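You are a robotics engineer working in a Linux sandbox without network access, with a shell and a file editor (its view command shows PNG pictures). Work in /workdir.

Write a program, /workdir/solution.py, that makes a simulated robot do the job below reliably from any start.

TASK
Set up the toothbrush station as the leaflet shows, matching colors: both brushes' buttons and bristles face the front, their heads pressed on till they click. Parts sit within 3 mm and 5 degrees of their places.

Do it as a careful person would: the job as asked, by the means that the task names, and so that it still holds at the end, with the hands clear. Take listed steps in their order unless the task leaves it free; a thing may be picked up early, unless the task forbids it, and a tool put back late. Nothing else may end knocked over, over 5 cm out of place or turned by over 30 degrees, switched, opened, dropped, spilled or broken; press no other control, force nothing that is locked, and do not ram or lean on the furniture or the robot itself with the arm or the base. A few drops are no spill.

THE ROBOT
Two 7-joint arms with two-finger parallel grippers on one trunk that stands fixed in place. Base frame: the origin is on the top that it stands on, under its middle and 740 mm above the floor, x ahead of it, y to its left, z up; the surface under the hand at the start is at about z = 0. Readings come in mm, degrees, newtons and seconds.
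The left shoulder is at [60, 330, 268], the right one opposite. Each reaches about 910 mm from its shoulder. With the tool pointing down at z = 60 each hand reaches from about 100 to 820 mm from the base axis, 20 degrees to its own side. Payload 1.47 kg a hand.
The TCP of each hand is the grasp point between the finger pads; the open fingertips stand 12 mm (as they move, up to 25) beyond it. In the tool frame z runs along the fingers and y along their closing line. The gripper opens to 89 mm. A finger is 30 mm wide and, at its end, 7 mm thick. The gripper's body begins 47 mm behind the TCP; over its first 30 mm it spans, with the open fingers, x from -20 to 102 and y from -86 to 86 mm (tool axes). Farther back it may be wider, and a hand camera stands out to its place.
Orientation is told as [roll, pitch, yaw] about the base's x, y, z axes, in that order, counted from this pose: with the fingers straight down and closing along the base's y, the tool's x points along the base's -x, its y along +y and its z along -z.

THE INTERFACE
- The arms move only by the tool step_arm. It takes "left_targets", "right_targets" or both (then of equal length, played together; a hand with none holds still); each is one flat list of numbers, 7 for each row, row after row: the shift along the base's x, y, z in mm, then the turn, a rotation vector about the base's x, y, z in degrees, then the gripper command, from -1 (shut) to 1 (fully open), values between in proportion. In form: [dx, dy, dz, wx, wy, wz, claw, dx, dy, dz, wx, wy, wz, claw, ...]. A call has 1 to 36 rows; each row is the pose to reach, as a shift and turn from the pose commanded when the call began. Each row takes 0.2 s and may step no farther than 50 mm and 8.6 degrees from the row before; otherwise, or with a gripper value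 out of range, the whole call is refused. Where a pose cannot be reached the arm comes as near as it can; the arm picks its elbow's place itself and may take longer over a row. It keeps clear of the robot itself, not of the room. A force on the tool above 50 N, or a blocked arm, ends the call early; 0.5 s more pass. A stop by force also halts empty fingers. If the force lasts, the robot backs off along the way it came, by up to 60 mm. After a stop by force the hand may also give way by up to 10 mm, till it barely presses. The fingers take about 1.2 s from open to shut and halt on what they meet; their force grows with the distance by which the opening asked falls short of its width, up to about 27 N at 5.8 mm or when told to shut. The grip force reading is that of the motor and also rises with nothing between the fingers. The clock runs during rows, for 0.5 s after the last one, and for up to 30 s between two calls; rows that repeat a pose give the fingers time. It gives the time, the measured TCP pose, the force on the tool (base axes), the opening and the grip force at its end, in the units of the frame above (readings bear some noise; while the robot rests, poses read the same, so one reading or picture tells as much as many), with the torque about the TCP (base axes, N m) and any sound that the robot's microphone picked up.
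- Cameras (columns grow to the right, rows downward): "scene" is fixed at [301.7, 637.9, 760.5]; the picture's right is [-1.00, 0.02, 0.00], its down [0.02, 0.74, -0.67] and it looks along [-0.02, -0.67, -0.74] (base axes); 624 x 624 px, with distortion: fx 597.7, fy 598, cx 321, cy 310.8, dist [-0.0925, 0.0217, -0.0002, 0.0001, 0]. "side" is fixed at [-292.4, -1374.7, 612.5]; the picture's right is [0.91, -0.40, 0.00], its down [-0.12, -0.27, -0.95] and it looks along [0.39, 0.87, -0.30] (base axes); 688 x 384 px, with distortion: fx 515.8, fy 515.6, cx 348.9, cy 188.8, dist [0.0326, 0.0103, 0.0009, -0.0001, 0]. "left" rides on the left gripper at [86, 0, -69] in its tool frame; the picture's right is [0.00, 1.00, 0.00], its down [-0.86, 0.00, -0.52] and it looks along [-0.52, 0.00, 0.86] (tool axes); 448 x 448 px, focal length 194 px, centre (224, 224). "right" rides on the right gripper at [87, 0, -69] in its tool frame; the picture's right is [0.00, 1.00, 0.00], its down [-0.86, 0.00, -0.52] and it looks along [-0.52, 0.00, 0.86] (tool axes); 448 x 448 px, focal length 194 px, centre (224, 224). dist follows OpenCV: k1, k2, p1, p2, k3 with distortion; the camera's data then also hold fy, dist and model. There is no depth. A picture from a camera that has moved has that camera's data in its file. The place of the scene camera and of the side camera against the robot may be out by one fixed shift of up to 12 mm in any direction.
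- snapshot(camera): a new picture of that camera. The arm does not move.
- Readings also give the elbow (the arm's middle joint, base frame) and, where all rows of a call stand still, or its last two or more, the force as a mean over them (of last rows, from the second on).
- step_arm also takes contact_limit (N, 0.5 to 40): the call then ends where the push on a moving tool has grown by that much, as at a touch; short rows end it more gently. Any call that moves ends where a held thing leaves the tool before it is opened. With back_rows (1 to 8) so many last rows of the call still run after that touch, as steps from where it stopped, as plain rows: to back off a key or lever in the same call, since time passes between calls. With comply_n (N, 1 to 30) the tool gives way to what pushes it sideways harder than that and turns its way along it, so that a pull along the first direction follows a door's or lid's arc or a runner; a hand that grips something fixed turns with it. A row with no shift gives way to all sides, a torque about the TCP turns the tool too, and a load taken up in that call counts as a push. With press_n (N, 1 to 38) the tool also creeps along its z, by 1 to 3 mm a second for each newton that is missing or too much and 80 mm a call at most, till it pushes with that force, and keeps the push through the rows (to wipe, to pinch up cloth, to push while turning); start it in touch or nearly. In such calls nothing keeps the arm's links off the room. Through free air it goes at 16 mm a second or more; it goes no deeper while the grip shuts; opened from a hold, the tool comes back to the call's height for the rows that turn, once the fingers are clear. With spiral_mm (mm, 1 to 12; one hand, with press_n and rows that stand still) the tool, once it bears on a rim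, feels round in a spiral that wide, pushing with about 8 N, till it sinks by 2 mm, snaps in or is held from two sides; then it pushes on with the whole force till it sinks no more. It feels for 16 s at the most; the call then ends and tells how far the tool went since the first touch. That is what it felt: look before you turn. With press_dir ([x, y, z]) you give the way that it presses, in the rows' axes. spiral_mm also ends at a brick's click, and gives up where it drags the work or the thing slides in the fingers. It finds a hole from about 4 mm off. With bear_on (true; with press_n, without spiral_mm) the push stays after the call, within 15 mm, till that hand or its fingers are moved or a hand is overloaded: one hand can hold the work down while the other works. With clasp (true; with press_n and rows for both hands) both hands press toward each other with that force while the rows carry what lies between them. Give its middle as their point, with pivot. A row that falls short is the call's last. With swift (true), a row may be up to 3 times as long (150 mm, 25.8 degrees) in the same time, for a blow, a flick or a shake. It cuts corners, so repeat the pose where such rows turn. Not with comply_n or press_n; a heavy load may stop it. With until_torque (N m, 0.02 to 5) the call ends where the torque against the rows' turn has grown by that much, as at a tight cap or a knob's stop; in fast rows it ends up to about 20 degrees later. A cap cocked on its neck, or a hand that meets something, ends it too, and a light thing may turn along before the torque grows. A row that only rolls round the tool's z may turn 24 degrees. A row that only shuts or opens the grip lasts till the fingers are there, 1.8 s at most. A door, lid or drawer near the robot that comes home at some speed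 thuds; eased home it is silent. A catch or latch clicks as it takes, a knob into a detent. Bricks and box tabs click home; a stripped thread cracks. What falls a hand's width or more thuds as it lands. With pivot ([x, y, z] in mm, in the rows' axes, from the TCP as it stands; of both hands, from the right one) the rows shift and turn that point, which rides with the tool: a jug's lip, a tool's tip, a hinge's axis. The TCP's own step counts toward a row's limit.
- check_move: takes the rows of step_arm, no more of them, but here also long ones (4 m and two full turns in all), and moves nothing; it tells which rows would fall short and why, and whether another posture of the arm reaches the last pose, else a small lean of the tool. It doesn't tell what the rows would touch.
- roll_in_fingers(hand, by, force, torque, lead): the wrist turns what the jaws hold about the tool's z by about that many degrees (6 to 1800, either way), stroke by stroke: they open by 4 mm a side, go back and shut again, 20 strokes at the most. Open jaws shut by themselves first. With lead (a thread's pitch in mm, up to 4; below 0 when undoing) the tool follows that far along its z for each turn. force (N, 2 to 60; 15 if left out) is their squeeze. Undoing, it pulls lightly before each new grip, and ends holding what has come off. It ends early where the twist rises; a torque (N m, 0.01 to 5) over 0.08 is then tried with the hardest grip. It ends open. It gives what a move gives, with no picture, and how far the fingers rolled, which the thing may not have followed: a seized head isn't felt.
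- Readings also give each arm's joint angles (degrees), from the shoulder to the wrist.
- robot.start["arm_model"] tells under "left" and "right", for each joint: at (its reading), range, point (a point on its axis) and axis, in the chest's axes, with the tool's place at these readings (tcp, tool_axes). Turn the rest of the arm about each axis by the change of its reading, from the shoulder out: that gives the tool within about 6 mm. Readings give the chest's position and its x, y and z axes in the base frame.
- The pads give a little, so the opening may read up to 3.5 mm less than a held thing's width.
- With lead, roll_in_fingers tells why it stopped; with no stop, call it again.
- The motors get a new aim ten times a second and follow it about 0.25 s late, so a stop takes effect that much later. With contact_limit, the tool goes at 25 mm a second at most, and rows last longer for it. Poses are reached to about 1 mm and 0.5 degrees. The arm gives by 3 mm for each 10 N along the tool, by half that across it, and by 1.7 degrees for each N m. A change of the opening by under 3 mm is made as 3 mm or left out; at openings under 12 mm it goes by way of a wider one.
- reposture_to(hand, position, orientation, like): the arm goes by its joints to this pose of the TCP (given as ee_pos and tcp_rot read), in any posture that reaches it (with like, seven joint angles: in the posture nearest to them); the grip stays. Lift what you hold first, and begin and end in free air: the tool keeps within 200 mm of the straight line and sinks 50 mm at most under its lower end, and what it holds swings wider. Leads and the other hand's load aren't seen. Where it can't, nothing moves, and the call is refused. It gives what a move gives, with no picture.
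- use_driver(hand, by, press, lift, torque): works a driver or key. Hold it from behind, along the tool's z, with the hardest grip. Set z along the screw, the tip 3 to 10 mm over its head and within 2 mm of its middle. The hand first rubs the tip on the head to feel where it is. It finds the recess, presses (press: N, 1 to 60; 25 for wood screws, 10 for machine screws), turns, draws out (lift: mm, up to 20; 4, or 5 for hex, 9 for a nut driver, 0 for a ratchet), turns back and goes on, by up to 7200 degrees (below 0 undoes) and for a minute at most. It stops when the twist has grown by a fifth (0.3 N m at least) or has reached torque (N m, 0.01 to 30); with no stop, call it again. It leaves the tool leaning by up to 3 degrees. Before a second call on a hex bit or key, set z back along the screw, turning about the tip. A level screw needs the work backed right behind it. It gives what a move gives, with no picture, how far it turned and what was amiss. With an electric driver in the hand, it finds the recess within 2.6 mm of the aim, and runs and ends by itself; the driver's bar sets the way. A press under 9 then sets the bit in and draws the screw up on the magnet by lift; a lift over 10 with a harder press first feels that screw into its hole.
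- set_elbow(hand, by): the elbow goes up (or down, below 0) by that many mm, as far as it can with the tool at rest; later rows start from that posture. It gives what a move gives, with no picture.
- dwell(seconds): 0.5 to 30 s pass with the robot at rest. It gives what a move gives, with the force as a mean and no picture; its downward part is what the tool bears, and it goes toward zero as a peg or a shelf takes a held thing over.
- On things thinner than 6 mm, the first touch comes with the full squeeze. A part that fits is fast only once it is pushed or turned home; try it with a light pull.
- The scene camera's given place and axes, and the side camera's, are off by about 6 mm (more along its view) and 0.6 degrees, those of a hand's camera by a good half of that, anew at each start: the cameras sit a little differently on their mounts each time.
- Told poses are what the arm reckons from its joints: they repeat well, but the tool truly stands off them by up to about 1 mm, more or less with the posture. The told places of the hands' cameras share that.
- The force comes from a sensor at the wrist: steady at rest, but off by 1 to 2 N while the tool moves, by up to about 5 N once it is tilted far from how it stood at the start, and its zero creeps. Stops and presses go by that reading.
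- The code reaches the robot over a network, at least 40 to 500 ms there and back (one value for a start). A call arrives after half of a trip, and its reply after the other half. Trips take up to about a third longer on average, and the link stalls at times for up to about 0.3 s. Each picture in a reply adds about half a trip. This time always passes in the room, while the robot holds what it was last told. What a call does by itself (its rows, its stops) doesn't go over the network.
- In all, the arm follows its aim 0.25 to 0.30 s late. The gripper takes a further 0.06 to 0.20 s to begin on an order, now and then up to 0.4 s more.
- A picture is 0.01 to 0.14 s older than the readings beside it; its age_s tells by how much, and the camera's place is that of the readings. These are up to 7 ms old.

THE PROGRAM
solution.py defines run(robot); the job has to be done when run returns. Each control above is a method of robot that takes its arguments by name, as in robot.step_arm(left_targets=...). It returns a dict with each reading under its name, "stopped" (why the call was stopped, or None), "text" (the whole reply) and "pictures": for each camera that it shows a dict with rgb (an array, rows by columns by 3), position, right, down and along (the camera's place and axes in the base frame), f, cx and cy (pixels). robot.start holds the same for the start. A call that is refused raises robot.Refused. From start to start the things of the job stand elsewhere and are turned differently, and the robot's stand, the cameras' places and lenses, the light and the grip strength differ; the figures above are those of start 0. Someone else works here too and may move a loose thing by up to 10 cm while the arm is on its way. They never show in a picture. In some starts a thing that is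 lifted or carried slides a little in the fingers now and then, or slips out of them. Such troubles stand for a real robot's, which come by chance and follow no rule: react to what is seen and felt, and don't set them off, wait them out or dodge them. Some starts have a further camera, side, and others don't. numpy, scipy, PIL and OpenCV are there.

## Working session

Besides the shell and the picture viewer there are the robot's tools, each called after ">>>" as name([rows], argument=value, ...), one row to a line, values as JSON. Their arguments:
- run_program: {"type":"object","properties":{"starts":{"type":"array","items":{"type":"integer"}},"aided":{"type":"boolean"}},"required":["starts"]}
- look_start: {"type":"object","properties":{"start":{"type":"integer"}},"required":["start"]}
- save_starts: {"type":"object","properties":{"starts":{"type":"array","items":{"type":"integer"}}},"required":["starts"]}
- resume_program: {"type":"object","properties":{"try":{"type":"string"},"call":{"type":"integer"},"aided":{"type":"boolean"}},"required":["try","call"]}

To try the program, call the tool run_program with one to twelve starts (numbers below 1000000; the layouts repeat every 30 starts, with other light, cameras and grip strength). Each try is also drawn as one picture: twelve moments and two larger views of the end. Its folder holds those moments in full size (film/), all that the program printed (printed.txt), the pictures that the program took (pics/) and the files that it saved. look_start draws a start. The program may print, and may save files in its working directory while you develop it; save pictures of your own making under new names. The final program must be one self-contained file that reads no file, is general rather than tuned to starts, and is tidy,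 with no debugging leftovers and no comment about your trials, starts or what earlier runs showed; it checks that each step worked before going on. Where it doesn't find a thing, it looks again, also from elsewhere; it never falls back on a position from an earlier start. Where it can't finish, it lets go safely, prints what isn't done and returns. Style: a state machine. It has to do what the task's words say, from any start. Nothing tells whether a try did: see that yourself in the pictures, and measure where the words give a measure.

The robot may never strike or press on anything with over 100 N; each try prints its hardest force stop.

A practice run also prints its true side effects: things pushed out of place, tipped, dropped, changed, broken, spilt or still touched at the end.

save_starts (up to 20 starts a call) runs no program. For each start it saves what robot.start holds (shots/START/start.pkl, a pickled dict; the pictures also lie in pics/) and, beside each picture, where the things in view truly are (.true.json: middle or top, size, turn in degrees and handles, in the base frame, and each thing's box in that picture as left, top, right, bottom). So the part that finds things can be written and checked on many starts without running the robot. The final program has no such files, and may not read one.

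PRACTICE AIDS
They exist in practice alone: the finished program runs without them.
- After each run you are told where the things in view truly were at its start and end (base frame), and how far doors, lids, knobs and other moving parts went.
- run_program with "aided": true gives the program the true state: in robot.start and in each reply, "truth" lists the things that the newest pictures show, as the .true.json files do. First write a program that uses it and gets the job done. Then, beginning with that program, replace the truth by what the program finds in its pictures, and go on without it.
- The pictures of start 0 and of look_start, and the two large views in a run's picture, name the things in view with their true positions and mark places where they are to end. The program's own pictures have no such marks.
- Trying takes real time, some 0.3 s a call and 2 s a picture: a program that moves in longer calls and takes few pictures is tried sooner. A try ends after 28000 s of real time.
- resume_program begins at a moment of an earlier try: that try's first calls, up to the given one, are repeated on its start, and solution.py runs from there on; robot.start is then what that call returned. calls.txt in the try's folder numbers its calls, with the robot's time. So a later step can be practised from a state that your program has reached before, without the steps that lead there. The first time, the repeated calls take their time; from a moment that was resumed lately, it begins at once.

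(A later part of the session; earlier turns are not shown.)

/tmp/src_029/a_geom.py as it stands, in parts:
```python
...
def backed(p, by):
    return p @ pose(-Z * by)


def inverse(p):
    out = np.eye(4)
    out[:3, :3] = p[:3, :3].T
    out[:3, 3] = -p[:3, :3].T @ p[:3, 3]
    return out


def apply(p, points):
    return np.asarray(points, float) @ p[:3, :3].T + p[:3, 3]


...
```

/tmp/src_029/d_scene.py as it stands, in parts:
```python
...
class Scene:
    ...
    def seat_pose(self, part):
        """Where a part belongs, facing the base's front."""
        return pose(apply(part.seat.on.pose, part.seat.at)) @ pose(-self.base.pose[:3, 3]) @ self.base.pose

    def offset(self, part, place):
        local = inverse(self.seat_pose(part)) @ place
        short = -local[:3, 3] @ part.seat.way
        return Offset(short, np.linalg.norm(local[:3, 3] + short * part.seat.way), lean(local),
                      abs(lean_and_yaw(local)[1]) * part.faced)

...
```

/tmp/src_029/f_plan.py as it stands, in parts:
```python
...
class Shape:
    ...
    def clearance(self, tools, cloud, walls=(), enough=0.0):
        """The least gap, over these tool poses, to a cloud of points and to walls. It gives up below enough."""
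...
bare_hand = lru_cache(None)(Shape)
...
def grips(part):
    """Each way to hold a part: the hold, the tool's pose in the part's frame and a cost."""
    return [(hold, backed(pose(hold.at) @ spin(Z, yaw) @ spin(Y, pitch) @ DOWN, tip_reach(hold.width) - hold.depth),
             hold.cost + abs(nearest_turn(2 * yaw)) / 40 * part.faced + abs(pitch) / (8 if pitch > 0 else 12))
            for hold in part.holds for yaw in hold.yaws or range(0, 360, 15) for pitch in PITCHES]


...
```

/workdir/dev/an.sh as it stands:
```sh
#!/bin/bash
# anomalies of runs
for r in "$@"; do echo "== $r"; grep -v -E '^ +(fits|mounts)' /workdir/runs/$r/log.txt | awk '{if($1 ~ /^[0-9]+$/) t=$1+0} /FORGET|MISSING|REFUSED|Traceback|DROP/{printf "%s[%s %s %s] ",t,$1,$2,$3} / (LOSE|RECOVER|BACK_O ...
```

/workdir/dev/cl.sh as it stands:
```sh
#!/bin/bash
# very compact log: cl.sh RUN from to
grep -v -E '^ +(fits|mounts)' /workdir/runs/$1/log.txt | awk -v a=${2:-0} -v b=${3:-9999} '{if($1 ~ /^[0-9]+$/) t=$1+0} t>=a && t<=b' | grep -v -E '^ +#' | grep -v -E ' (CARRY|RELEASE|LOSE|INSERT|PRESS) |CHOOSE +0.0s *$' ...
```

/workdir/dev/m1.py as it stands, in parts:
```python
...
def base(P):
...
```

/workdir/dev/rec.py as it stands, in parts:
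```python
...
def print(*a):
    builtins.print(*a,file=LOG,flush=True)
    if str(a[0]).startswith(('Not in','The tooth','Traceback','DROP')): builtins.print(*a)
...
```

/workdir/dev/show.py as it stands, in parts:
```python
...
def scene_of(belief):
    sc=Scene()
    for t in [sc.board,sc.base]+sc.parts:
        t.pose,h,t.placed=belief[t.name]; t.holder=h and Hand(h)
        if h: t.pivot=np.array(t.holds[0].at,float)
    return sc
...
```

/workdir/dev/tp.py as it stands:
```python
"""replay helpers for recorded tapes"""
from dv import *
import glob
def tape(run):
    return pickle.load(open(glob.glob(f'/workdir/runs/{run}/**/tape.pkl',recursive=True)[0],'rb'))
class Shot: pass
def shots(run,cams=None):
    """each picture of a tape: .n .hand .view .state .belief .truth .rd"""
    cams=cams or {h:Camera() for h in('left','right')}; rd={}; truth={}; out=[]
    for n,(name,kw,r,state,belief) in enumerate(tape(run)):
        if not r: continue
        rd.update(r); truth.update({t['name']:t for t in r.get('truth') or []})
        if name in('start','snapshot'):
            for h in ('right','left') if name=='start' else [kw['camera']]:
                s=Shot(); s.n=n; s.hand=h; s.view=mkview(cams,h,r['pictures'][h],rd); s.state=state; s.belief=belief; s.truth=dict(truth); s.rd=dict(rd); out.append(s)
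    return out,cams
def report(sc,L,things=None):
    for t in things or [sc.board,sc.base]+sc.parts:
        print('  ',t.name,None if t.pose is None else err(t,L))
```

>>> run_program(starts=[165,137,139,145,146,147,148,149], aided=true)

```text
start 165: the program ran to its end; ended at 738 s after 491 calls; force stops 0; side effects: none; picture: runs/029_start165/film.png
truly, at the start (base frame, mm): blue toothbrush handle middle [378.0, 290.0, 91.0], turned -70.0 degrees; pink toothbrush handle middle [378.0, 210.0, 91.0], turned -115.0 degrees; green brush head middle [306.0, -180.0, 48.0], turned -90.0 degrees; yellow brush head middle [226.0, -180.0, 48.0], turned -90.0 degrees; brush head cover middle [461.0, -261.0, 64.0], turned -20.0 degrees; upturned gargle cup middle [176.0, 308.0, 48.0], turned 16.0 degrees; sand timer middle [431.0, 303.0, 48.0], turned -11.0 degrees; drip drawer middle [182.0, 158.0, 18.0], turned -38.0 degrees; blue brush head middle [226.0, -249.0, 48.0], turned -110.0 degrees; pink brush head middle [306.0, -251.0, 48.0], turned -65.0 degrees; toothbrush station base middle [348.0, 20.0, 34.0], turned -90.0 degrees; toothbrush board middle [308.0, 20.0, 11.0], turned -90.0 degrees; toothbrush station leaflet middle [591.0, 23.0, 133.0], turned -92.0 degrees; lavender guest soap middle [367.0, 480.0, 19.0], turned -86.0 degrees
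truly, at the end (base frame, mm): blue toothbrush handle middle [378.0, 290.0, 91.0], turned -70.0 degrees; pink toothbrush handle middle [378.0, 210.0, 91.0], turned -115.0 degrees; green brush head middle [346.0, -60.0, 82.0], turned -90.0 degrees; yellow brush head middle [346.0, -84.0, 82.0], turned -90.0 degrees; brush head cover middle [461.0, -261.0, 65.0], turned -20.0 degrees; upturned gargle cup middle [176.0, 308.0, 48.0], turned 16.0 degrees; sand timer middle [379.0, 20.0, 75.0], turned -161.0 degrees; drip drawer middle [322.0, 19.0, 22.0], turned -90.0 degrees; blue brush head middle [225.0, -249.0, 49.0], turned -110.0 degrees; pink brush head middle [306.0, -250.0, 49.0], turned -72.0 degrees; blue guest towel middle [298.0, -500.0, 22.0], its own corners [[374.0, -600.0, 3.0], [279.0, -537.0, 3.0], [153.0, -526.0, 25.0], [351.0, -352.0, 12.0]], 32% lying open; lavender guest soap middle [367.0, 480.0, 19.0], turned -86.0 degrees; lavender guest soap middle [433.0, 480.0, 19.0], turned -93.0 degrees; bamboo drain grid middle [400.0, 578.0, 19.0], turned -2.0 degrees; china soap dish middle [525.0, 530.0, 18.0], turned -90.0 degrees; soap board middle [513.0, 530.0, 4.0], turned -90.0 degrees
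Not in place: sand timer, cover, cup, pink handle, blue handle, blue head, pink head

start 137: the program ran to its end; ended at 625 s after 334 calls; force stops 0; side effects: none; picture: runs/029_start137/film.png
truly, at the start (base frame, mm): blue toothbrush handle middle [378.0, 290.0, 91.0], turned -70.0 degrees; pink toothbrush handle middle [378.0, 210.0, 91.0], turned -115.0 degrees; green brush head middle [306.0, -180.0, 48.0], turned -90.0 degrees; yellow brush head middle [226.0, -180.0, 48.0], turned -90.0 degrees; brush head cover middle [357.0, -283.0, 64.0], turned 46.0 degrees; upturned gargle cup middle [161.0, 284.0, 48.0], turned -99.0 degrees; sand timer middle [415.0, 91.0, 49.0], turned 34.0 degrees; drip drawer middle [202.0, 185.0, 18.0], turned -90.0 degrees; blue brush head middle [226.0, -249.0, 48.0], turned -110.0 degrees; pink brush head middle [306.0, -251.0, 48.0], turned -65.0 degrees; toothbrush station leaflet middle [583.0, 21.0, 133.0], turned -91.0 degrees; toothbrush station base middle [348.0, 20.0, 34.0], turned -90.0 degrees; toothbrush board middle [308.0, 20.0, 11.0], turned -90.0 degrees; blue guest towel middle [298.0, -502.0, 22.0], its own corners [[374.0, -600.0, 3.0], [279.0, -537.0, 3.0], [166.0, -539.0, 34.0], [352.0, -356.0, 13.0]], 30% lying open; bamboo towel tray middle [578.0, -480.0, 14.0], turned -90.0 degrees; lavender guest soap middle [433.0, 480.0, 19.0], turned -93.0 degrees
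truly, at the end (base frame, mm): blue toothbrush handle middle [378.0, 290.0, 91.0], turned -70.0 degrees; pink toothbrush handle middle [378.0, 210.0, 91.0], turned -115.0 degrees; green brush head middle [387.0, -199.0, 48.0], turned -91.0 degrees; yellow brush head middle [346.0, -84.0, 82.0], turned -90.0 degrees; brush head cover middle [388.0, -319.0, 65.0], turned 46.0 degrees; upturned gargle cup middle [161.0, 284.0, 48.0], turned -99.0 degrees; sand timer middle [379.0, 20.0, 75.0], turned 33.0 degrees; drip drawer middle [321.0, 19.0, 22.0], turned -90.0 degrees; blue brush head middle [225.0, -249.0, 49.0], turned -110.0 degrees; pink brush head middle [188.0, -99.0, 48.0], turned -90.0 degrees; blue guest towel middle [298.0, -502.0, 22.0], its own corners [[374.0, -600.0, 3.0], [279.0, -537.0, 3.0], [166.0, -539.0, 34.0], [352.0, -354.0, 12.0]], 30% lying open; lavender guest soap middle [367.0, 480.0, 19.0], turned -86.0 degrees; lavender guest soap middle [433.0, 480.0, 19.0], turned -93.0 degrees; bamboo drain grid middle [400.0, 578.0, 19.0], turned -2.0 degrees; china soap dish middle [525.0, 530.0, 18.0], turned -90.0 degrees; soap board middle [513.0, 530.0, 4.0], turned -90.0 degrees
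Not in place: green head, cover, cup, pink handle, blue handle, blue head, pink head

start 139: the program ran to its end; ended at 333 s after 191 calls; force stops 0; side effects: none; picture: runs/029_start139/film.png
truly, at the start (base frame, mm): blue toothbrush handle middle [378.0, 290.0, 91.0], turned -70.0 degrees; pink toothbrush handle middle [378.0, 210.0, 91.0], turned -115.0 degrees; green brush head middle [306.0, -180.0, 48.0], turned -90.0 degrees; yellow brush head middle [226.0, -180.0, 48.0], turned -90.0 degrees; brush head cover middle [360.0, -156.0, 64.0], turned 87.0 degrees; upturned gargle cup middle [255.0, 341.0, 48.0], turned -180.0 degrees; sand timer middle [312.0, 276.0, 48.0], turned -16.0 degrees; drip drawer middle [199.0, 192.0, 18.0], turned 172.0 degrees; blue brush head middle [226.0, -249.0, 48.0], turned -110.0 degrees; pink brush head middle [306.0, -251.0, 48.0], turned -65.0 degrees; toothbrush station leaflet middle [597.0, 39.0, 133.0], turned -89.0 degrees; toothbrush station base middle [348.0, 20.0, 34.0], turned -90.0 degrees; toothbrush board middle [308.0, 20.0, 11.0], turned -90.0 degrees; lavender guest soap middle [433.0, 480.0, 19.0], turned -93.0 degrees; lavender guest soap middle [367.0, 480.0, 19.0], turned -86.0 degrees; china soap dish middle [525.0, 530.0, 18.0], turned -90.0 degrees
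truly, at the end (base frame, mm): blue toothbrush handle middle [330.0, 51.0, 117.0], turned -90.0 degrees; pink toothbrush handle middle [330.0, -10.0, 117.0], turned -90.0 degrees; green brush head middle [346.0, -60.0, 82.0], turned -91.0 degrees; yellow brush head middle [346.0, -83.0, 82.0], turned -90.0 degrees; brush head cover middle [348.0, -71.0, 90.0], turned 87.0 degrees; upturned gargle cup middle [349.0, 112.0, 74.0], turned 166.0 degrees; sand timer middle [380.0, 20.0, 75.0], turned -30.0 degrees; drip drawer middle [322.0, 20.0, 22.0], turned -90.0 degrees; blue brush head middle [328.0, 51.0, 220.0], turned -90.0 degrees; pink brush head middle [328.0, -10.0, 220.0], turned -90.0 degrees; blue guest towel middle [299.0, -502.0, 22.0], its own corners [[375.0, -600.0, 3.0], [279.0, -536.0, 3.0], [167.0, -539.0, 35.0], [352.0, -354.0, 12.0]], 30% lying open; lavender guest soap middle [367.0, 480.0, 19.0], turned -86.0 degrees; lavender guest soap middle [433.0, 480.0, 19.0], turned -93.0 degrees; bamboo drain grid middle [400.0, 578.0, 19.0], turned -2.0 degrees; china soap dish middle [525.0, 530.0, 18.0], turned -90.0 degrees; soap board middle [513.0, 530.0, 4.0], turned -90.0 degrees
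The toothbrush station is set up.

start 145: the program ran to its end; ended at 359 s after 197 calls; force stops 0; side effects: none; picture: runs/029_start145/film.png
truly, at the start (base frame, mm): blue toothbrush handle middle [428.0, 240.0, 91.0], turned -70.0 degrees; pink toothbrush handle middle [428.0, 160.0, 91.0], turned -115.0 degrees; green brush head middle [356.0, -230.0, 48.0], turned -90.0 degrees; yellow brush head middle [276.0, -230.0, 48.0], turned -90.0 degrees; brush head cover middle [466.0, -278.0, 64.0], turned 7.0 degrees; upturned gargle cup middle [278.0, 334.0, 48.0], turned 89.0 degrees; sand timer middle [469.0, 206.0, 48.0], turned 50.0 degrees; drip drawer middle [159.0, 155.0, 15.0], turned -19.0 degrees; blue brush head middle [276.0, -299.0, 49.0], turned -110.0 degrees; pink brush head middle [356.0, -301.0, 49.0], turned -65.0 degrees; toothbrush station base middle [398.0, -30.0, 34.0], turned -90.0 degrees; toothbrush board middle [358.0, -30.0, 11.0], turned -90.0 degrees; toothbrush station leaflet middle [641.0, -58.0, 133.0], turned -88.0 degrees; lavender guest soap middle [417.0, 430.0, 19.0], turned -86.0 degrees; blue guest towel middle [349.0, -552.0, 22.0], its own corners [[425.0, -649.0, 3.0], [329.0, -586.0, 3.0], [216.0, -589.0, 34.0], [402.0, -405.0, 13.0]], 30% lying open; lavender guest soap middle [483.0, 430.0, 19.0], turned -93.0 degrees
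truly, at the end (base frame, mm): blue toothbrush handle middle [380.0, 1.0, 117.0], turned -91.0 degrees; pink toothbrush handle middle [380.0, -60.0, 117.0], turned -89.0 degrees; green brush head middle [396.0, -109.0, 82.0], turned -90.0 degrees; yellow brush head middle [396.0, -134.0, 82.0], turned -90.0 degrees; brush head cover middle [398.0, -121.0, 90.0], turned 22.0 degrees; upturned gargle cup middle [398.0, 62.0, 75.0], turned 88.0 degrees; sand timer middle [429.0, -30.0, 75.0], turned 54.0 degrees; drip drawer middle [372.0, -30.0, 22.0], turned -90.0 degrees; blue brush head middle [378.0, 1.0, 220.0], turned -90.0 degrees; pink brush head middle [378.0, -60.0, 220.0], turned -91.0 degrees; blue guest towel middle [349.0, -552.0, 22.0], its own corners [[425.0, -649.0, 3.0], [329.0, -586.0, 3.0], [217.0, -589.0, 34.0], [402.0, -404.0, 12.0]], 30% lying open; lavender guest soap middle [417.0, 430.0, 19.0], turned -86.0 degrees; bamboo drain grid middle [450.0, 528.0, 19.0], turned -2.0 degrees; lavender guest soap middle [483.0, 430.0, 19.0], turned -93.0 degrees; china soap dish middle [575.0, 480.0, 18.0], turned -90.0 degrees; soap board middle [563.0, 480.0, 4.0], turned -90.0 degrees
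The toothbrush station is set up.

start 146: the program ran to its end; ended at 534 s after 301 calls; force stops 0; side effects: none; picture: runs/029_start146/film.png
truly, at the start (base frame, mm): blue toothbrush handle middle [428.0, 190.0, 91.0], turned -70.0 degrees; pink toothbrush handle middle [428.0, 110.0, 91.0], turned -115.0 degrees; green brush head middle [356.0, -280.0, 48.0], turned -90.0 degrees; yellow brush head middle [276.0, -280.0, 48.0], turned -90.0 degrees; brush head cover middle [425.0, -387.0, 65.0], turned 179.0 degrees; upturned gargle cup middle [267.0, 301.0, 48.0], turned -134.0 degrees; sand timer middle [336.0, 223.0, 48.0], turned -78.0 degrees; drip drawer middle [244.0, 145.0, 18.0], turned 178.0 degrees; blue brush head middle [276.0, -349.0, 49.0], turned -110.0 degrees; pink brush head middle [356.0, -351.0, 49.0], turned -65.0 degrees; blue guest towel middle [348.0, -602.0, 22.0], its own corners [[424.0, -700.0, 3.0], [329.0, -637.0, 3.0], [216.0, -639.0, 34.0], [402.0, -455.0, 13.0]], 30% lying open; toothbrush station base middle [398.0, -80.0, 34.0], turned -90.0 degrees; toothbrush board middle [358.0, -80.0, 11.0], turned -90.0 degrees; toothbrush station leaflet middle [643.0, -95.0, 133.0], turned -88.0 degrees; lavender guest soap middle [417.0, 380.0, 19.0], turned -86.0 degrees; lavender guest soap middle [483.0, 380.0, 19.0], turned -93.0 degrees
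truly, at the end (base frame, mm): blue toothbrush handle middle [428.0, 190.0, 91.0], turned -70.0 degrees; pink toothbrush handle middle [428.0, 110.0, 91.0], turned -115.0 degrees; green brush head middle [479.0, -280.0, 48.0], turned -90.0 degrees; yellow brush head middle [396.0, -184.0, 82.0], turned -89.0 degrees; brush head cover middle [426.0, -387.0, 65.0], turned 179.0 degrees; upturned gargle cup middle [267.0, 301.0, 48.0], turned -134.0 degrees; sand timer middle [430.0, -80.0, 75.0], turned -78.0 degrees; drip drawer middle [372.0, -80.0, 22.0], turned -90.0 degrees; blue brush head middle [276.0, -349.0, 48.0], turned -110.0 degrees; pink brush head middle [319.0, -420.0, 49.0], turned -90.0 degrees; bamboo drain grid middle [450.0, 478.0, 19.0], turned -2.0 degrees; blue guest towel middle [348.0, -602.0, 22.0], its own corners [[424.0, -700.0, 3.0], [329.0, -637.0, 3.0], [216.0, -639.0, 34.0], [402.0, -454.0, 12.0]], 30% lying open; lavender guest soap middle [417.0, 380.0, 19.0], turned -86.0 degrees; lavender guest soap middle [483.0, 380.0, 19.0], turned -93.0 degrees; china soap dish middle [575.0, 430.0, 18.0], turned -90.0 degrees; soap board middle [563.0, 430.0, 4.0], turned -90.0 degrees
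Not in place: green head, cover, cup, pink handle, blue handle, blue head, pink head

start 147: the program ran to its end; ended at 519 s after 314 calls; force stops 0; side effects: none; picture: runs/029_start147/film.png
truly, at the start (base frame, mm): blue toothbrush handle middle [428.0, 240.0, 91.0], turned -70.0 degrees; pink toothbrush handle middle [428.0, 160.0, 91.0], turned -115.0 degrees; green brush head middle [356.0, -230.0, 48.0], turned -90.0 degrees; yellow brush head middle [276.0, -230.0, 48.0], turned -90.0 degrees; brush head cover middle [392.0, -328.0, 65.0], turned -174.0 degrees; upturned gargle cup middle [241.0, 326.0, 48.0], turned 28.0 degrees; sand timer middle [456.0, 199.0, 48.0], turned 120.0 degrees; drip drawer middle [186.0, 171.0, 16.0], turned -36.0 degrees; blue brush head middle [276.0, -299.0, 49.0], turned -110.0 degrees; pink brush head middle [356.0, -301.0, 49.0], turned -65.0 degrees; toothbrush station base middle [398.0, -30.0, 34.0], turned -90.0 degrees; toothbrush board middle [358.0, -30.0, 11.0], turned -90.0 degrees; toothbrush station leaflet middle [637.0, 2.0, 133.0], turned -89.0 degrees; blue guest towel middle [349.0, -552.0, 22.0], its own corners [[425.0, -649.0, 3.0], [329.0, -586.0, 3.0], [217.0, -589.0, 34.0], [402.0, -405.0, 13.0]], 30% lying open
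truly, at the end (base frame, mm): blue toothbrush handle middle [380.0, 0.0, 117.0], turned -91.0 degrees; pink toothbrush handle middle [381.0, -60.0, 117.0], turned -89.0 degrees; green brush head middle [397.0, -110.0, 82.0], turned -90.0 degrees; yellow brush head middle [396.0, -134.0, 82.0], turned -89.0 degrees; brush head cover middle [398.0, -121.0, 90.0], turned -159.0 degrees; upturned gargle cup middle [399.0, 62.0, 75.0], turned 28.0 degrees; sand timer middle [429.0, -29.0, 75.0], turned 102.0 degrees; drip drawer middle [372.0, -30.0, 22.0], turned -90.0 degrees; blue brush head middle [378.0, 0.0, 220.0], turned -90.0 degrees; pink brush head middle [379.0, -60.0, 220.0], turned -89.0 degrees; blue guest towel middle [349.0, -552.0, 22.0], its own corners [[425.0, -649.0, 3.0], [329.0, -586.0, 3.0], [217.0, -589.0, 34.0], [402.0, -404.0, 12.0]], 30% lying open; lavender guest soap middle [417.0, 430.0, 19.0], turned -86.0 degrees; bamboo drain grid middle [450.0, 528.0, 19.0], turned -2.0 degrees; lavender guest soap middle [483.0, 430.0, 19.0], turned -93.0 degrees; china soap dish middle [575.0, 480.0, 18.0], turned -90.0 degrees; soap board middle [563.0, 480.0, 4.0], turned -90.0 degrees
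The toothbrush station is set up.

start 148: the program ran to its end; ended at 370 s after 221 calls; force stops 0; side effects: none; picture: runs/029_start148/film.png
truly, at the start (base frame, mm): blue toothbrush handle middle [428.0, 240.0, 91.0], turned -70.0 degrees; pink toothbrush handle middle [428.0, 160.0, 91.0], turned -115.0 degrees; green brush head middle [356.0, -230.0, 48.0], turned -90.0 degrees; yellow brush head middle [276.0, -230.0, 48.0], turned -90.0 degrees; brush head cover middle [457.0, -325.0, 64.0], turned -140.0 degrees; upturned gargle cup middle [310.0, 259.0, 48.0], turned -131.0 degrees; sand timer middle [460.0, 47.0, 49.0], turned 151.0 degrees; drip drawer middle [192.0, 200.0, 17.0], turned 35.0 degrees; blue brush head middle [276.0, -299.0, 48.0], turned -110.0 degrees; pink brush head middle [356.0, -301.0, 48.0], turned -65.0 degrees; toothbrush station base middle [398.0, -30.0, 34.0], turned -90.0 degrees; toothbrush board middle [358.0, -30.0, 11.0], turned -90.0 degrees; toothbrush station leaflet middle [641.0, -75.0, 133.0], turned -93.0 degrees; blue guest towel middle [348.0, -552.0, 22.0], its own corners [[424.0, -650.0, 3.0], [329.0, -587.0, 3.0], [216.0, -589.0, 34.0], [401.0, -404.0, 13.0]], 30% lying open; bamboo towel tray middle [628.0, -530.0, 14.0], turned -90.0 degrees; lavender guest soap middle [483.0, 430.0, 19.0], turned -93.0 degrees
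truly, at the end (base frame, mm): blue toothbrush handle middle [380.0, 1.0, 117.0], turned -90.0 degrees; pink toothbrush handle middle [380.0, -60.0, 117.0], turned -89.0 degrees; green brush head middle [396.0, -110.0, 82.0], turned -90.0 degrees; yellow brush head middle [396.0, -133.0, 82.0], turned -90.0 degrees; brush head cover middle [398.0, -121.0, 90.0], turned -123.0 degrees; upturned gargle cup middle [398.0, 62.0, 75.0], turned -132.0 degrees; sand timer middle [429.0, -30.0, 75.0], turned 146.0 degrees; drip drawer middle [371.0, -30.0, 22.0], turned -90.0 degrees; blue brush head middle [378.0, 1.0, 220.0], turned -90.0 degrees; pink brush head middle [378.0, -60.0, 220.0], turned -90.0 degrees; blue guest towel middle [348.0, -552.0, 22.0], its own corners [[424.0, -650.0, 3.0], [329.0, -587.0, 3.0], [216.0, -589.0, 34.0], [401.0, -404.0, 13.0]], 30% lying open; lavender guest soap middle [417.0, 430.0, 19.0], turned -86.0 degrees; bamboo drain grid middle [450.0, 528.0, 19.0], turned -2.0 degrees; lavender guest soap middle [483.0, 430.0, 19.0], turned -93.0 degrees; china soap dish middle [575.0, 480.0, 18.0], turned -90.0 degrees; soap board middle [563.0, 480.0, 4.0], turned -90.0 degrees
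The toothbrush station is set up.

start 149: the program ran to its end; ended at 441 s after 223 calls; force stops 0; side effects: none; picture: runs/029_start149/film.png
truly, at the start (base frame, mm): blue toothbrush handle middle [428.0, 240.0, 91.0], turned -70.0 degrees; pink toothbrush handle middle [428.0, 160.0, 91.0], turned -115.0 degrees; green brush head middle [356.0, -230.0, 48.0], turned -90.0 degrees; yellow brush head middle [276.0, -230.0, 48.0], turned -90.0 degrees; brush head cover middle [423.0, -342.0, 65.0], turned -127.0 degrees; upturned gargle cup middle [277.0, 333.0, 48.0], turned 132.0 degrees; sand timer middle [466.0, 14.0, 49.0], turned -153.0 degrees; drip drawer middle [166.0, 194.0, 15.0], turned 48.0 degrees; blue brush head middle [276.0, -299.0, 49.0], turned -110.0 degrees; pink brush head middle [356.0, -301.0, 49.0], turned -65.0 degrees; toothbrush station base middle [398.0, -30.0, 34.0], turned -90.0 degrees; toothbrush board middle [358.0, -30.0, 11.0], turned -90.0 degrees; toothbrush station leaflet middle [647.0, -7.0, 133.0], turned -91.0 degrees; blue guest towel middle [349.0, -552.0, 22.0], its own corners [[425.0, -649.0, 3.0], [329.0, -586.0, 3.0], [217.0, -589.0, 34.0], [402.0, -405.0, 13.0]], 30% lying open
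truly, at the end (base frame, mm): blue toothbrush handle middle [380.0, 1.0, 117.0], turned -89.0 degrees; pink toothbrush handle middle [380.0, -59.0, 117.0], turned -89.0 degrees; green brush head middle [396.0, -109.0, 82.0], turned -90.0 degrees; yellow brush head middle [396.0, -133.0, 82.0], turned -90.0 degrees; brush head cover middle [398.0, -121.0, 90.0], turned -112.0 degrees; upturned gargle cup middle [398.0, 63.0, 75.0], turned 132.0 degrees; sand timer middle [429.0, -30.0, 75.0], turned -153.0 degrees; drip drawer middle [371.0, -29.0, 22.0], turned -90.0 degrees; blue brush head middle [378.0, 1.0, 220.0], turned -91.0 degrees; pink brush head middle [378.0, -59.0, 220.0], turned -90.0 degrees; blue guest towel middle [349.0, -552.0, 22.0], its own corners [[425.0, -649.0, 3.0], [329.0, -586.0, 3.0], [217.0, -589.0, 34.0], [402.0, -404.0, 12.0]], 30% lying open; lavender guest soap middle [417.0, 430.0, 19.0], turned -86.0 degrees; bamboo drain grid middle [450.0, 528.0, 19.0], turned -2.0 degrees; lavender guest soap middle [483.0, 430.0, 19.0], turned -93.0 degrees; china soap dish middle [575.0, 480.0, 18.0], turned -90.0 degrees; soap board middle [563.0, 480.0, 4.0], turned -90.0 degrees
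The toothbrush station is set up.
```

```bash
cd /workdir/dev; export OMP_NUM_THREADS=1; bash an.sh 029_start{165,137,139,145,146,147,148,149} | cut -c1-1500; bash cl.sh 029_start137 0 400 200
```

```text
== 029_start165
65[FORGET drawer ] 71[71 517 APPROACH] 86:FIND 86[FORGET drawer ] 93[93 662 APPROACH] 108:FIND 108[drawer MISSING ] 108[FORGET base ] 153:FIND 176[FORGET base ] 176[176 1109 ALIGN] 176:REPLAN 195:FIND 195[base MISSING ] 195:REPLAN 238:FIND 238:REPLAN 244:PUT_DOWN 256[FORGET drawer ] 256[256 1224 VERIFY] 270:FIND 403[FORGET cover ] 408[408 1452 APPROACH] 408[FORGET base ] 419:FIND 419[base MISSING ] 419[cover MISSING ] 436:FIND 436[cover MISSING ] 436[FORGET sand timer] 476:FIND 476[sand timer MISSING] 476[cover MISSING ] 476[FORGET base ] 498:FIND 498[sand timer MISSING] 498[cover MISSING ] 545:FIND 545[sand timer MISSING] 545[cover MISSING ] 586:FIND 586[sand timer MISSING] 586[cover MISSING ] 626:FIND 626[sand timer MISSING] 626[cover MISSING ] 676:FIND 676[sand timer MISSING] 676[cover MISSING ] 729:FIND 729[sand timer MISSING] 729[cover MISSING ] 
== 029_start137
76:RECOVER 76[FORGET drawer ] 78:LOSE 90:FIND 203:aside(pinkhead) 234:notplaced(pinkhead) 234:aside(coverright) 264[FORGET base ] 264[264 791 VERIFY] 278:FIND 278:aside(greenhead) 306:notplaced(greenhead) 306:aside(greenhead) 332:notplaced(greenhead) 332:aside(greenhead) 357:notplaced(greenhead) 357:aside(greenhead) 380:notplaced(greenhead) 380:aside(greenhead) 404:notplaced(greenhead) 404:aside(greenhead) 428:notplaced(greenhead) 428:aside(greenhead) 452:notplaced(greenhead) 452:aside(greenhead) 476:notplaced(greenhead) 476:aside(greenhead) 501:notplaced(greenhead) 501:aside(greenhead) 525:notplaced(greenhead) 525:aside(greenhead) 549:notplaced(greenhead) 549:aside(greenhead) 573:notplaced(greenhead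) 573:aside(greenhead) 596:notplaced(greenhead) 596:aside(greenhead) 621:notplaced(greenhead) 
== 029_start139

== 029_start145
134:REPLAN 
== 029_start146
170:aside(pinkhead) 195:notplaced(pinkhead) 195:aside(greenhead) 221:notplaced(greenhead) 221:aside(greenhead) 244:notplaced(greenhead) 244:aside(greenhead) 268:notplaced(greenhead) 268:aside(greenhead) 291:notplaced(greenhead) 291:aside(greenhead) 314:notplaced(greenhead) 314:aside(greenhead) 335:notplaced(greenhead) 335:aside(greenhead) 356:notplaced(greenhead) 356:aside(greenhead) 378:notplaced(greenhead) 378:aside(greenhead) 399:notplaced(greenhead) 399:aside(greenhead) 421:notplaced(greenhead) 421:aside(greenhead) 443:notplaced(greenhead) 443:aside(greenhead) 465:notplaced(greenhead) 465:aside(greenhead) 487:notplaced(greenhead) 487:aside(greenhead) 508:notplaced(greenhead) 508:aside(greenhead) 530:notplaced(greenhead) 
== 029_start147
130:REPLAN 138:BACK_OFF 142:BACK_OFF 145:BACK_OFF 147:BACK_OFF 150:BACK_OFF 153:BACK_OFF 156:BACK_OFF 158:BACK_OFF 161:BACK_OFF 163[FORGET base ] 164:BACK_OFF 181:FIND 187:REPLAN 198:BACK_OFF 200:BACK_OFF 203:BACK_OFF 206:BACK_OFF 209:BACK_OFF 212:BACK_OFF 215:BACK_OFF 215:PUT_DOWN 220:REPLAN 220:PUT_DOWN 230[FORGET sand timer] 230[230 774 VERIFY] 248:FIND 273:BACK_OFF 280[FORGET sand timer] 280[280 840 VERIFY] 293:FIND 
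== 029_start148
136:REPLAN 202:RECOVER 202[FORGET cover ] 203:LOSE 213:FIND 
== 029_start149
148:BACK_OFF 284:RECOVER 284[FORGET pink handle] 286:LOSE 301:FIND 310:STUDY 
0 FIND_STATION 
43 SURVEY 
60 CHOOSE drawer right hold z10 pick [ 0. 0.2 -0.1 79.5 448.5] place [ -0.1 0.1 -0.1 70.2 297. ] ASIDE
69 APPROACH drawer err [ 0.5 -0.7 -0.8] yaw -0.2 lean 0.2/0 
73 GRASP drawer err [ 0.6 -0.7 -0.6] yaw -0.2 lean 0.1/0 
76 RECOVER 
 FORGET drawer
90 FIND 
90 CHOOSE drawer right hold z10 pick [ -0.2 0.1 -0. 79.5 448.7] place [ -0.1 0.1 -0. 70.1 296.1] ASIDE
103 APPROACH drawer err [ 0.3 -1. -0.3] yaw -0.2 lean 0.2/0 
107 GRASP drawer err [ 0.2 -0.2 0. ] yaw -0.2 lean 0.2/0 
111 ALIGN drawer err [-0.3 -0.5 1. ] yaw -0.0 lean 1.9/0 | in hand [0.5 0.1 0.6] [ 0.4 -1.9 -0.1]
117 VERIFY drawer err [ 0.2 -1.2 0.5] yaw -0.2 lean 0.3/0 | off [89.4 4.8 0.4 0.2] placed False
122 CHOOSE drawer left hold z10 pick [ -0.1 -0.3 179.8 247.9 259.6] place [ -0.1 0.1 180. 235.1 303.5] SEAT
132 APPROACH drawer err [ 0.4 -0.2 0.6] yaw 0.0 lean 0.0/0 
136 GRASP drawer err [ 0.4 -0. 0.5] yaw 0.1 lean 0.0/0 
150 VERIFY drawer err [0.5 0.3 0.8] yaw -0.0 lean 0.5/0 | off [0. 0.5 0.6 0. ] placed True
150 CHOOSE sand timer left hold z68 pick [ 0.1 0.1 0. 33.9 358.7] place [ -0.1 0.1 -0. 44.1 381.4] SEAT
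162 APPROACH sand timer err [ 0.3 1.1 -0.8] lean 0.1/0 
167 GRASP sand timer err [ 0.4 1. -0.8] lean 0.1/0 
170 ALIGN sand timer err [ 1.3 -0.8 -0.5] lean 1.2/0 | in hand [-0.8 -0.8 0. ] [0.4 1.2 0.3]
177 VERIFY sand timer err [-0.4 0.1 0.2] lean 0.3/0 | off [-0.1 1.5 0.1 0. ] placed True
182 CHOOSE yellow head right hold z68 pick [ -0.1 0.1 -90.2 132.8 162. ] place [ -0.1 0.1 -90. 130.8 317.7] SEAT
188 APPROACH yellow head err [-0.1 -0.3 -0.5] yaw -0.2 lean 0.2/0 
192 GRASP yellow head err [ 0. -0.4 -0.6] yaw -0.2 lean 0.2/0 
196 ALIGN yellow head err [ 0.1 -1.3 -1.9] yaw 0.3 lean 0.5/0 | in hand [-1.2 0. 0.2] [-0.2 0.3 0.1]
203 VERIFY yellow head err [0.1 0.7 0.2] yaw -0.2 lean 1.4/0 | off [-0.1 1. 1.3 0.2] placed True
203 CHOOSE pink head right hold z68 pick [ -0.1 0.2 -64.3 82. 193.7] place [ -0. -0. -90. 151.3 198.9] ASIDE
219 APPROACH pink head err [-0.1 -0.5 -1.5] yaw 0.5 lean 0.3/0 
223 GRASP pink head err [ 0.4 -0.3 -1.6] yaw 0.5 lean 0.1/1 
228 ALIGN pink head err [-0.2 -0.7 -1.5] yaw -0.1 lean 0.5/0 | in hand [-0.6 -0.2 -0.5] [0.4 0.4 0.1]
234 VERIFY pink head err [ 0.7 -0.4 0.1] yaw -0.1 lean 0.1/0 | off [-147. 362.4 0.1 0.1] placed False
234 CHOOSE cover right hold z104 pick [ -0. 0.1 -15. 23.8 251. ] place [ -0. -0. -15. 16.7 275.7] ASIDE
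251 APPROACH cover err [-0.6 -0.4 -0.7] lean 0.1/0 
255 GRASP cover err [-0.6 -0.1 -0.6] lean 0.1/0 
257 ALIGN cover err [-0.2 -1.4 -0.5] lean 0.6/0 | in hand [-0.3 -1.3 -0.4] [-0.4 0.6 0.2]
 FORGET base
264 VERIFY cover err [-0.6 0.1 0.3] lean 0.1/0 | base MISSING
278 FIND 
278 CHOOSE green head right hold z68 pick [ -0.1 0.2 -90.3 121.8 221.9] place [ -0. 0. -90. 111.7 283.6] ASIDE
293 APPROACH green head err [ 0.6 -0.3 -0.4] yaw -0.3 lean 0.3/0 
297 GRASP green head err [ 0.5 -0.3 -0.3] yaw -0.3 lean 0.3/0 
300 ALIGN green head err [-0. -2.1 -0.1] yaw 0.0 lean 0.6/0 | in hand [-1.6 -0.4 -0.8] [-0.2 0.4 0.2]
306 VERIFY green head err [ 0.2 -0.3 -0.1] yaw 0.3 lean 0.3/1 | off [-33. 143.6 0.4 0.4] placed False
306 CHOOSE green head right hold z68 pick [ 0.2 -0.2 -89.7 111.6 282.1] place [ -0. 0. -90. 111.7 283.6] ASIDE
319 APPROACH green head err [ 0.2 -0.2 -0.2] yaw 0.5 lean 0.5/1 
324 GRASP green head err [-0. -0.1 -0.1] yaw 0.5 lean 0.5/1 
326 ALIGN green head err [-0.1 -1.2 0.4] yaw -0.1 lean 0.6/1 | in hand [-0.4 -0. -0.4] [-0.5 -0.3 0.1]
332 VERIFY green head err [ 0.5 -0.2 0.6] yaw -1.0 lean 0.1/0 | off [-33.3 143.8 0. 1. ] placed False
332 CHOOSE green head right hold z68 pick [ -0. 0. -91. 113.1 284.3] place [ -0. 0. -90. 111.7 283.6] ASIDE
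343 APPROACH green head err [0.5 0.1 0.5] yaw -1.1 lean 0.3/0 
348 GRASP green head err [0.5 0.1 0.6] yaw 0.9 lean 0.2/0 
350 ALIGN green head err [-0.5 -1.2 0.8] yaw 0.8 lean 0.2/0 | in hand [-2. -0.3 -1. ] [-0.1 0.2 0.2]
357 VERIFY green head err [-0.5 -0. -0.3] yaw 0.6 lean 0.3/0 | off [-33.2 144.6 0.2 0.3] placed False
357 CHOOSE green head right hold z68 pick [ -0.2 0.2 -90.4 112.4 284.9] place [ -0. 0. -90. 111.7 283.6] ASIDE
367 APPROACH green head err [-0.4 -0.1 -0.4] yaw 0.6 lean 0.4/0 
372 GRASP green head err [ 0.3 -0.4 -0.3] yaw 0.6 lean 0.3/1 
374 ALIGN green head err [-0.6 -1.1 0.2] yaw -0.0 lean 0.4/0 | in hand [-1.6 -0.3 -0.6] [0.3 0.1 0.3]
380 VERIFY green head err [ 0.5 0.2 -0.4] yaw -0.1 lean 0.2/0 | off [-33.3 144.7 0.1 0.1] placed False
380 CHOOSE green head right hold z68 pick [ -0.1 0.1 -90.1 112.1 285.2] place [ -0. 0. -90. 111.7 283.6] ASIDE
391 APPROACH green head err [ 0.3 0.2 -0.4] yaw -0.2 lean 0.3/0 
396 GRASP green head err [ 0.4 1.2 -0.3] yaw -0.2 lean 0.3/0 
398 ALIGN green head err [-0.5 -1.5 0.9] yaw -0.4 lean 0.4/0 | in hand [-1.6 -0.7 -1.3] [-0.2 0.2 0.2]
```

```bash
cd /workdir/dev; export OMP_NUM_THREADS=1; cat rp.py; cat > t.py <<'EOF'
from show import *
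import itertools
for run in sorted(r.split('/')[2] for r in glob.glob('../runs/02[7-9]*/tape.pkl')):
    S,cams=shots(run)
    s=next((s for s in S if s.belief and s.belief['yellow head'][2]),None)
    if not s: continue
    sc=scene_of(s.belief); y,g=sc.parts[2:4]
    if sc.base.pose is None or y.pose is None: continue
    hold,grip,_=min(grips(g),key=lambda x:x[2]); out=[]
    for yp in (y.pose,sc.seat_pose(y)):
        cloud=apply(yp,y.cloud())
        for hold,grip,c in sorted(grips(g),key=lambda x:x[2])[:2]:
            end=sc.seat_pose(g)@grip
            out.append([round(bare_hand(w).clearance([backed(end,b) for b in range(0,80,15)],cloud,enough=-9),1) for w in (14,22,28,34)])
    print(run,np.array(sc.offset(y,y.pose)),apply(inverse(sc.seat_pose(y))@y.pose,(0,0,68)),np.array(out).tolist())
EOF
python t.py
```

```text
"""replay helpers: state of a run at a picture"""
from show import *
class FakeRobot:
    class Refused(Exception): pass
    def check_move(s,**k): return dict(text='every row')
def at(run,n):
    S,cams=shots(run); mounts(run,cams); s=next(x for x in S if x.n==n); sc=scene_of(s.belief); sc.walls=make_walls(sc.board)
    rd=dict(tape(run)[0][2]); rd.update(s.rd); arms=[Arm(FakeRobot(),rd,'right',-1),Arm(FakeRobot(),rd,'left',1)]
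    return S,s,sc,Planner(sc,arms,lambda a:None)
def views(S,*ns): return [s.view for s in S if s.n in ns]
def part(sc,name): return next(p for p in sc.parts if p.name==name)
027_start100 [-0.   1.1  0.7  0.2] [-0.4  1.8 68. ] [[2.0, 3.8, 6.8, 9.7], [2.0, 3.8, 6.8, 9.7], [3.9, 4.8, 7.2, 9.3], [3.9, 4.8, 7.2, 9.3]]
027_start108 [-0.   1.   0.7  0. ] [-0.9  1.4 68. ] [[2.3, 3.6, 6.3, 9.3], [2.3, 3.6, 6.3, 9.3], [3.9, 4.8, 7.2, 9.3], [3.9, 4.8, 7.2, 9.3]]
027_start110 [-0.   0.8  0.3  0.1] [-0.5 -0.1 68. ] [[4.0, 5.1, 6.7, 9.7], [4.0, 5.1, 6.7, 9.7], [3.9, 4.8, 7.2, 9.3], [3.9, 4.8, 7.2, 9.3]]
027_start112 [0.1 0.8 0.7 0.4] [-0.1  0.8 68.1] [[3.0, 4.1, 7.0, 9.6], [3.0, 4.1, 7.0, 9.6], [3.9, 4.8, 7.2, 9.3], [3.9, 4.8, 7.2, 9.3]]
027_start113 [0.1 0.5 1.3 0.1] [-1.5  1.3 68.1] [[2.6, 3.6, 5.6, 8.6], [2.6, 3.6, 5.6, 8.6], [3.9, 4.8, 7.2, 9.3], [3.9, 4.8, 7.2, 9.3]]
027_start114 [-0.   1.1  0.6  0.2] [-0.8  1.4 68. ] [[2.4, 3.7, 6.4, 9.4], [2.4, 3.7, 6.4, 9.4], [3.9, 4.8, 7.2, 9.3], [3.9, 4.8, 7.2, 9.3]]
027_start74 [-0.   0.5  1.6  0.1] [-0.1  1.8 68. ] [[1.8, 4.1, 6.9, 9.5], [1.8, 4.1, 6.9, 9.5], [3.9, 4.8, 7.2, 9.3], [3.9, 4.8, 7.2, 9.3]]
027_start96 [0.  0.6 0.8 0.1] [-0.3  0.5 68. ] [[3.2, 4.4, 6.9, 9.7], [3.2, 4.4, 6.9, 9.7], [3.9, 4.8, 7.2, 9.3], [3.9, 4.8, 7.2, 9.3]]
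028_start120 [-0.1  0.4  1.1  0.1] [ 0.5  1.5 67.9] [[2.2, 3.7, 6.7, 8.8], [2.2, 3.7, 6.7, 8.8], [3.9, 4.8, 7.2, 9.3], [3.9, 4.8, 7.2, 9.3]]
028_start123 [-0.   0.6  1.   0.2] [-0.2  1.  68. ] [[2.8, 4.0, 6.9, 9.7], [2.8, 4.0, 6.9, 9.7], [3.9, 4.8, 7.2, 9.3], [3.9, 4.8, 7.2, 9.3]]
028_start124 [-0.   0.7  1.9  0.6] [-1.9  1.6 67.9] [[2.6, 3.2, 5.2, 8.1], [2.6, 3.2, 5.2, 8.1], [3.9, 4.8, 7.2, 9.3], [3.9, 4.8, 7.2, 9.3]]
028_start129 [0.  0.6 0.4 0.1] [-0.3  0.9 68. ] [[2.9, 4.1, 6.9, 9.6], [2.9, 4.1, 6.9, 9.6], [3.9, 4.8, 7.2, 9.3], [3.9, 4.8, 7.2, 9.3]]
028_start131 [0.  0.3 0.4 0.3] [ 0.6  0.4 68. ] [[3.5, 4.2, 6.6, 8.8], [3.5, 4.2, 6.6, 8.8], [3.9, 4.8, 7.2, 9.3], [3.9, 4.8, 7.2, 9.3]]
028_start133 [0.  0.2 1.4 0.1] [ 1.3  0.8 68. ] [[3.0, 3.5, 5.8, 8.4], [3.0, 3.5, 5.8, 8.4], [3.9, 4.8, 7.2, 9.3], [3.9, 4.8, 7.2, 9.3]]
028_start135 [-0.   1.   0.9  0.1] [-0.6  1.5 68. ] [[2.2, 3.6, 6.5, 9.5], [2.2, 3.6, 6.5, 9.5], [3.9, 4.8, 7.2, 9.3], [3.9, 4.8, 7.2, 9.3]]
028_start136 [0.  1.2 0.5 0.2] [-1.3  0.9 68. ] [[2.9, 4.1, 5.9, 8.9], [2.9, 4.1, 5.9, 8.9], [3.9, 4.8, 7.2, 9.3], [3.9, 4.8, 7.2, 9.3]]
029_start137 [-0.1  1.   1.3  0.2] [-0.3  2.3 67.9] [[1.4, 3.9, 6.9, 9.7], [1.4, 3.9, 6.9, 9.7], [3.9, 4.8, 7.2, 9.3], [3.9, 4.8, 7.2, 9.3]]
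029_start139 [0.1 0.8 0.8 0.3] [-0.6 -0.4 68.1] [[4.3, 5.2, 6.6, 9.6], [4.3, 5.2, 6.6, 9.6], [3.9, 4.8, 7.2, 9.3], [3.9, 4.8, 7.2, 9.3]]
029_start145 [-0.   0.1  1.5  0.1] [ 0.   1.8 67.9] [[1.8, 4.2, 6.9, 9.4], [1.8, 4.2, 6.9, 9.4], [3.9, 4.8, 7.2, 9.3], [3.9, 4.8, 7.2, 9.3]]
029_start146 [-0.   0.5  1.9  0. ] [-0.4  2.2 67.9] [[1.4, 3.8, 6.8, 9.7], [1.4, 3.8, 6.8, 9.7], [3.9, 4.8, 7.2, 9.3], [3.9, 4.8, 7.2, 9.3]]
029_start147 [0.  0.6 0.6 0.1] [-0.2  0.3 68. ] [[3.5, 4.6, 6.9, 9.6], [3.5, 4.6, 6.9, 9.6], [3.9, 4.8, 7.2, 9.3], [3.9, 4.8, 7.2, 9.3]]
029_start148 [0.  1.  0.8 0.2] [-0.7  1.6 68. ] [[2.2, 3.5, 6.5, 9.5], [2.2, 3.5, 6.5, 9.5], [3.9, 4.8, 7.2, 9.3], [3.9, 4.8, 7.2, 9.3]]
029_start149 [0.  0.7 0.5 0.2] [ 0.2  0.7 68. ] [[3.1, 4.2, 7.0, 9.3], [3.1, 4.2, 7.0, 9.3], [3.9, 4.8, 7.2, 9.3], [3.9, 4.8, 7.2, 9.3]]
029_start165 [0.1 1.5 0.7 0.1] [-0.2 -0.6 68.1] [[4.4, 5.0, 7.0, 9.8], [4.4, 5.0, 7.0, 9.8], [3.9, 4.8, 7.2, 9.3], [3.9, 4.8, 7.2, 9.3]]
```

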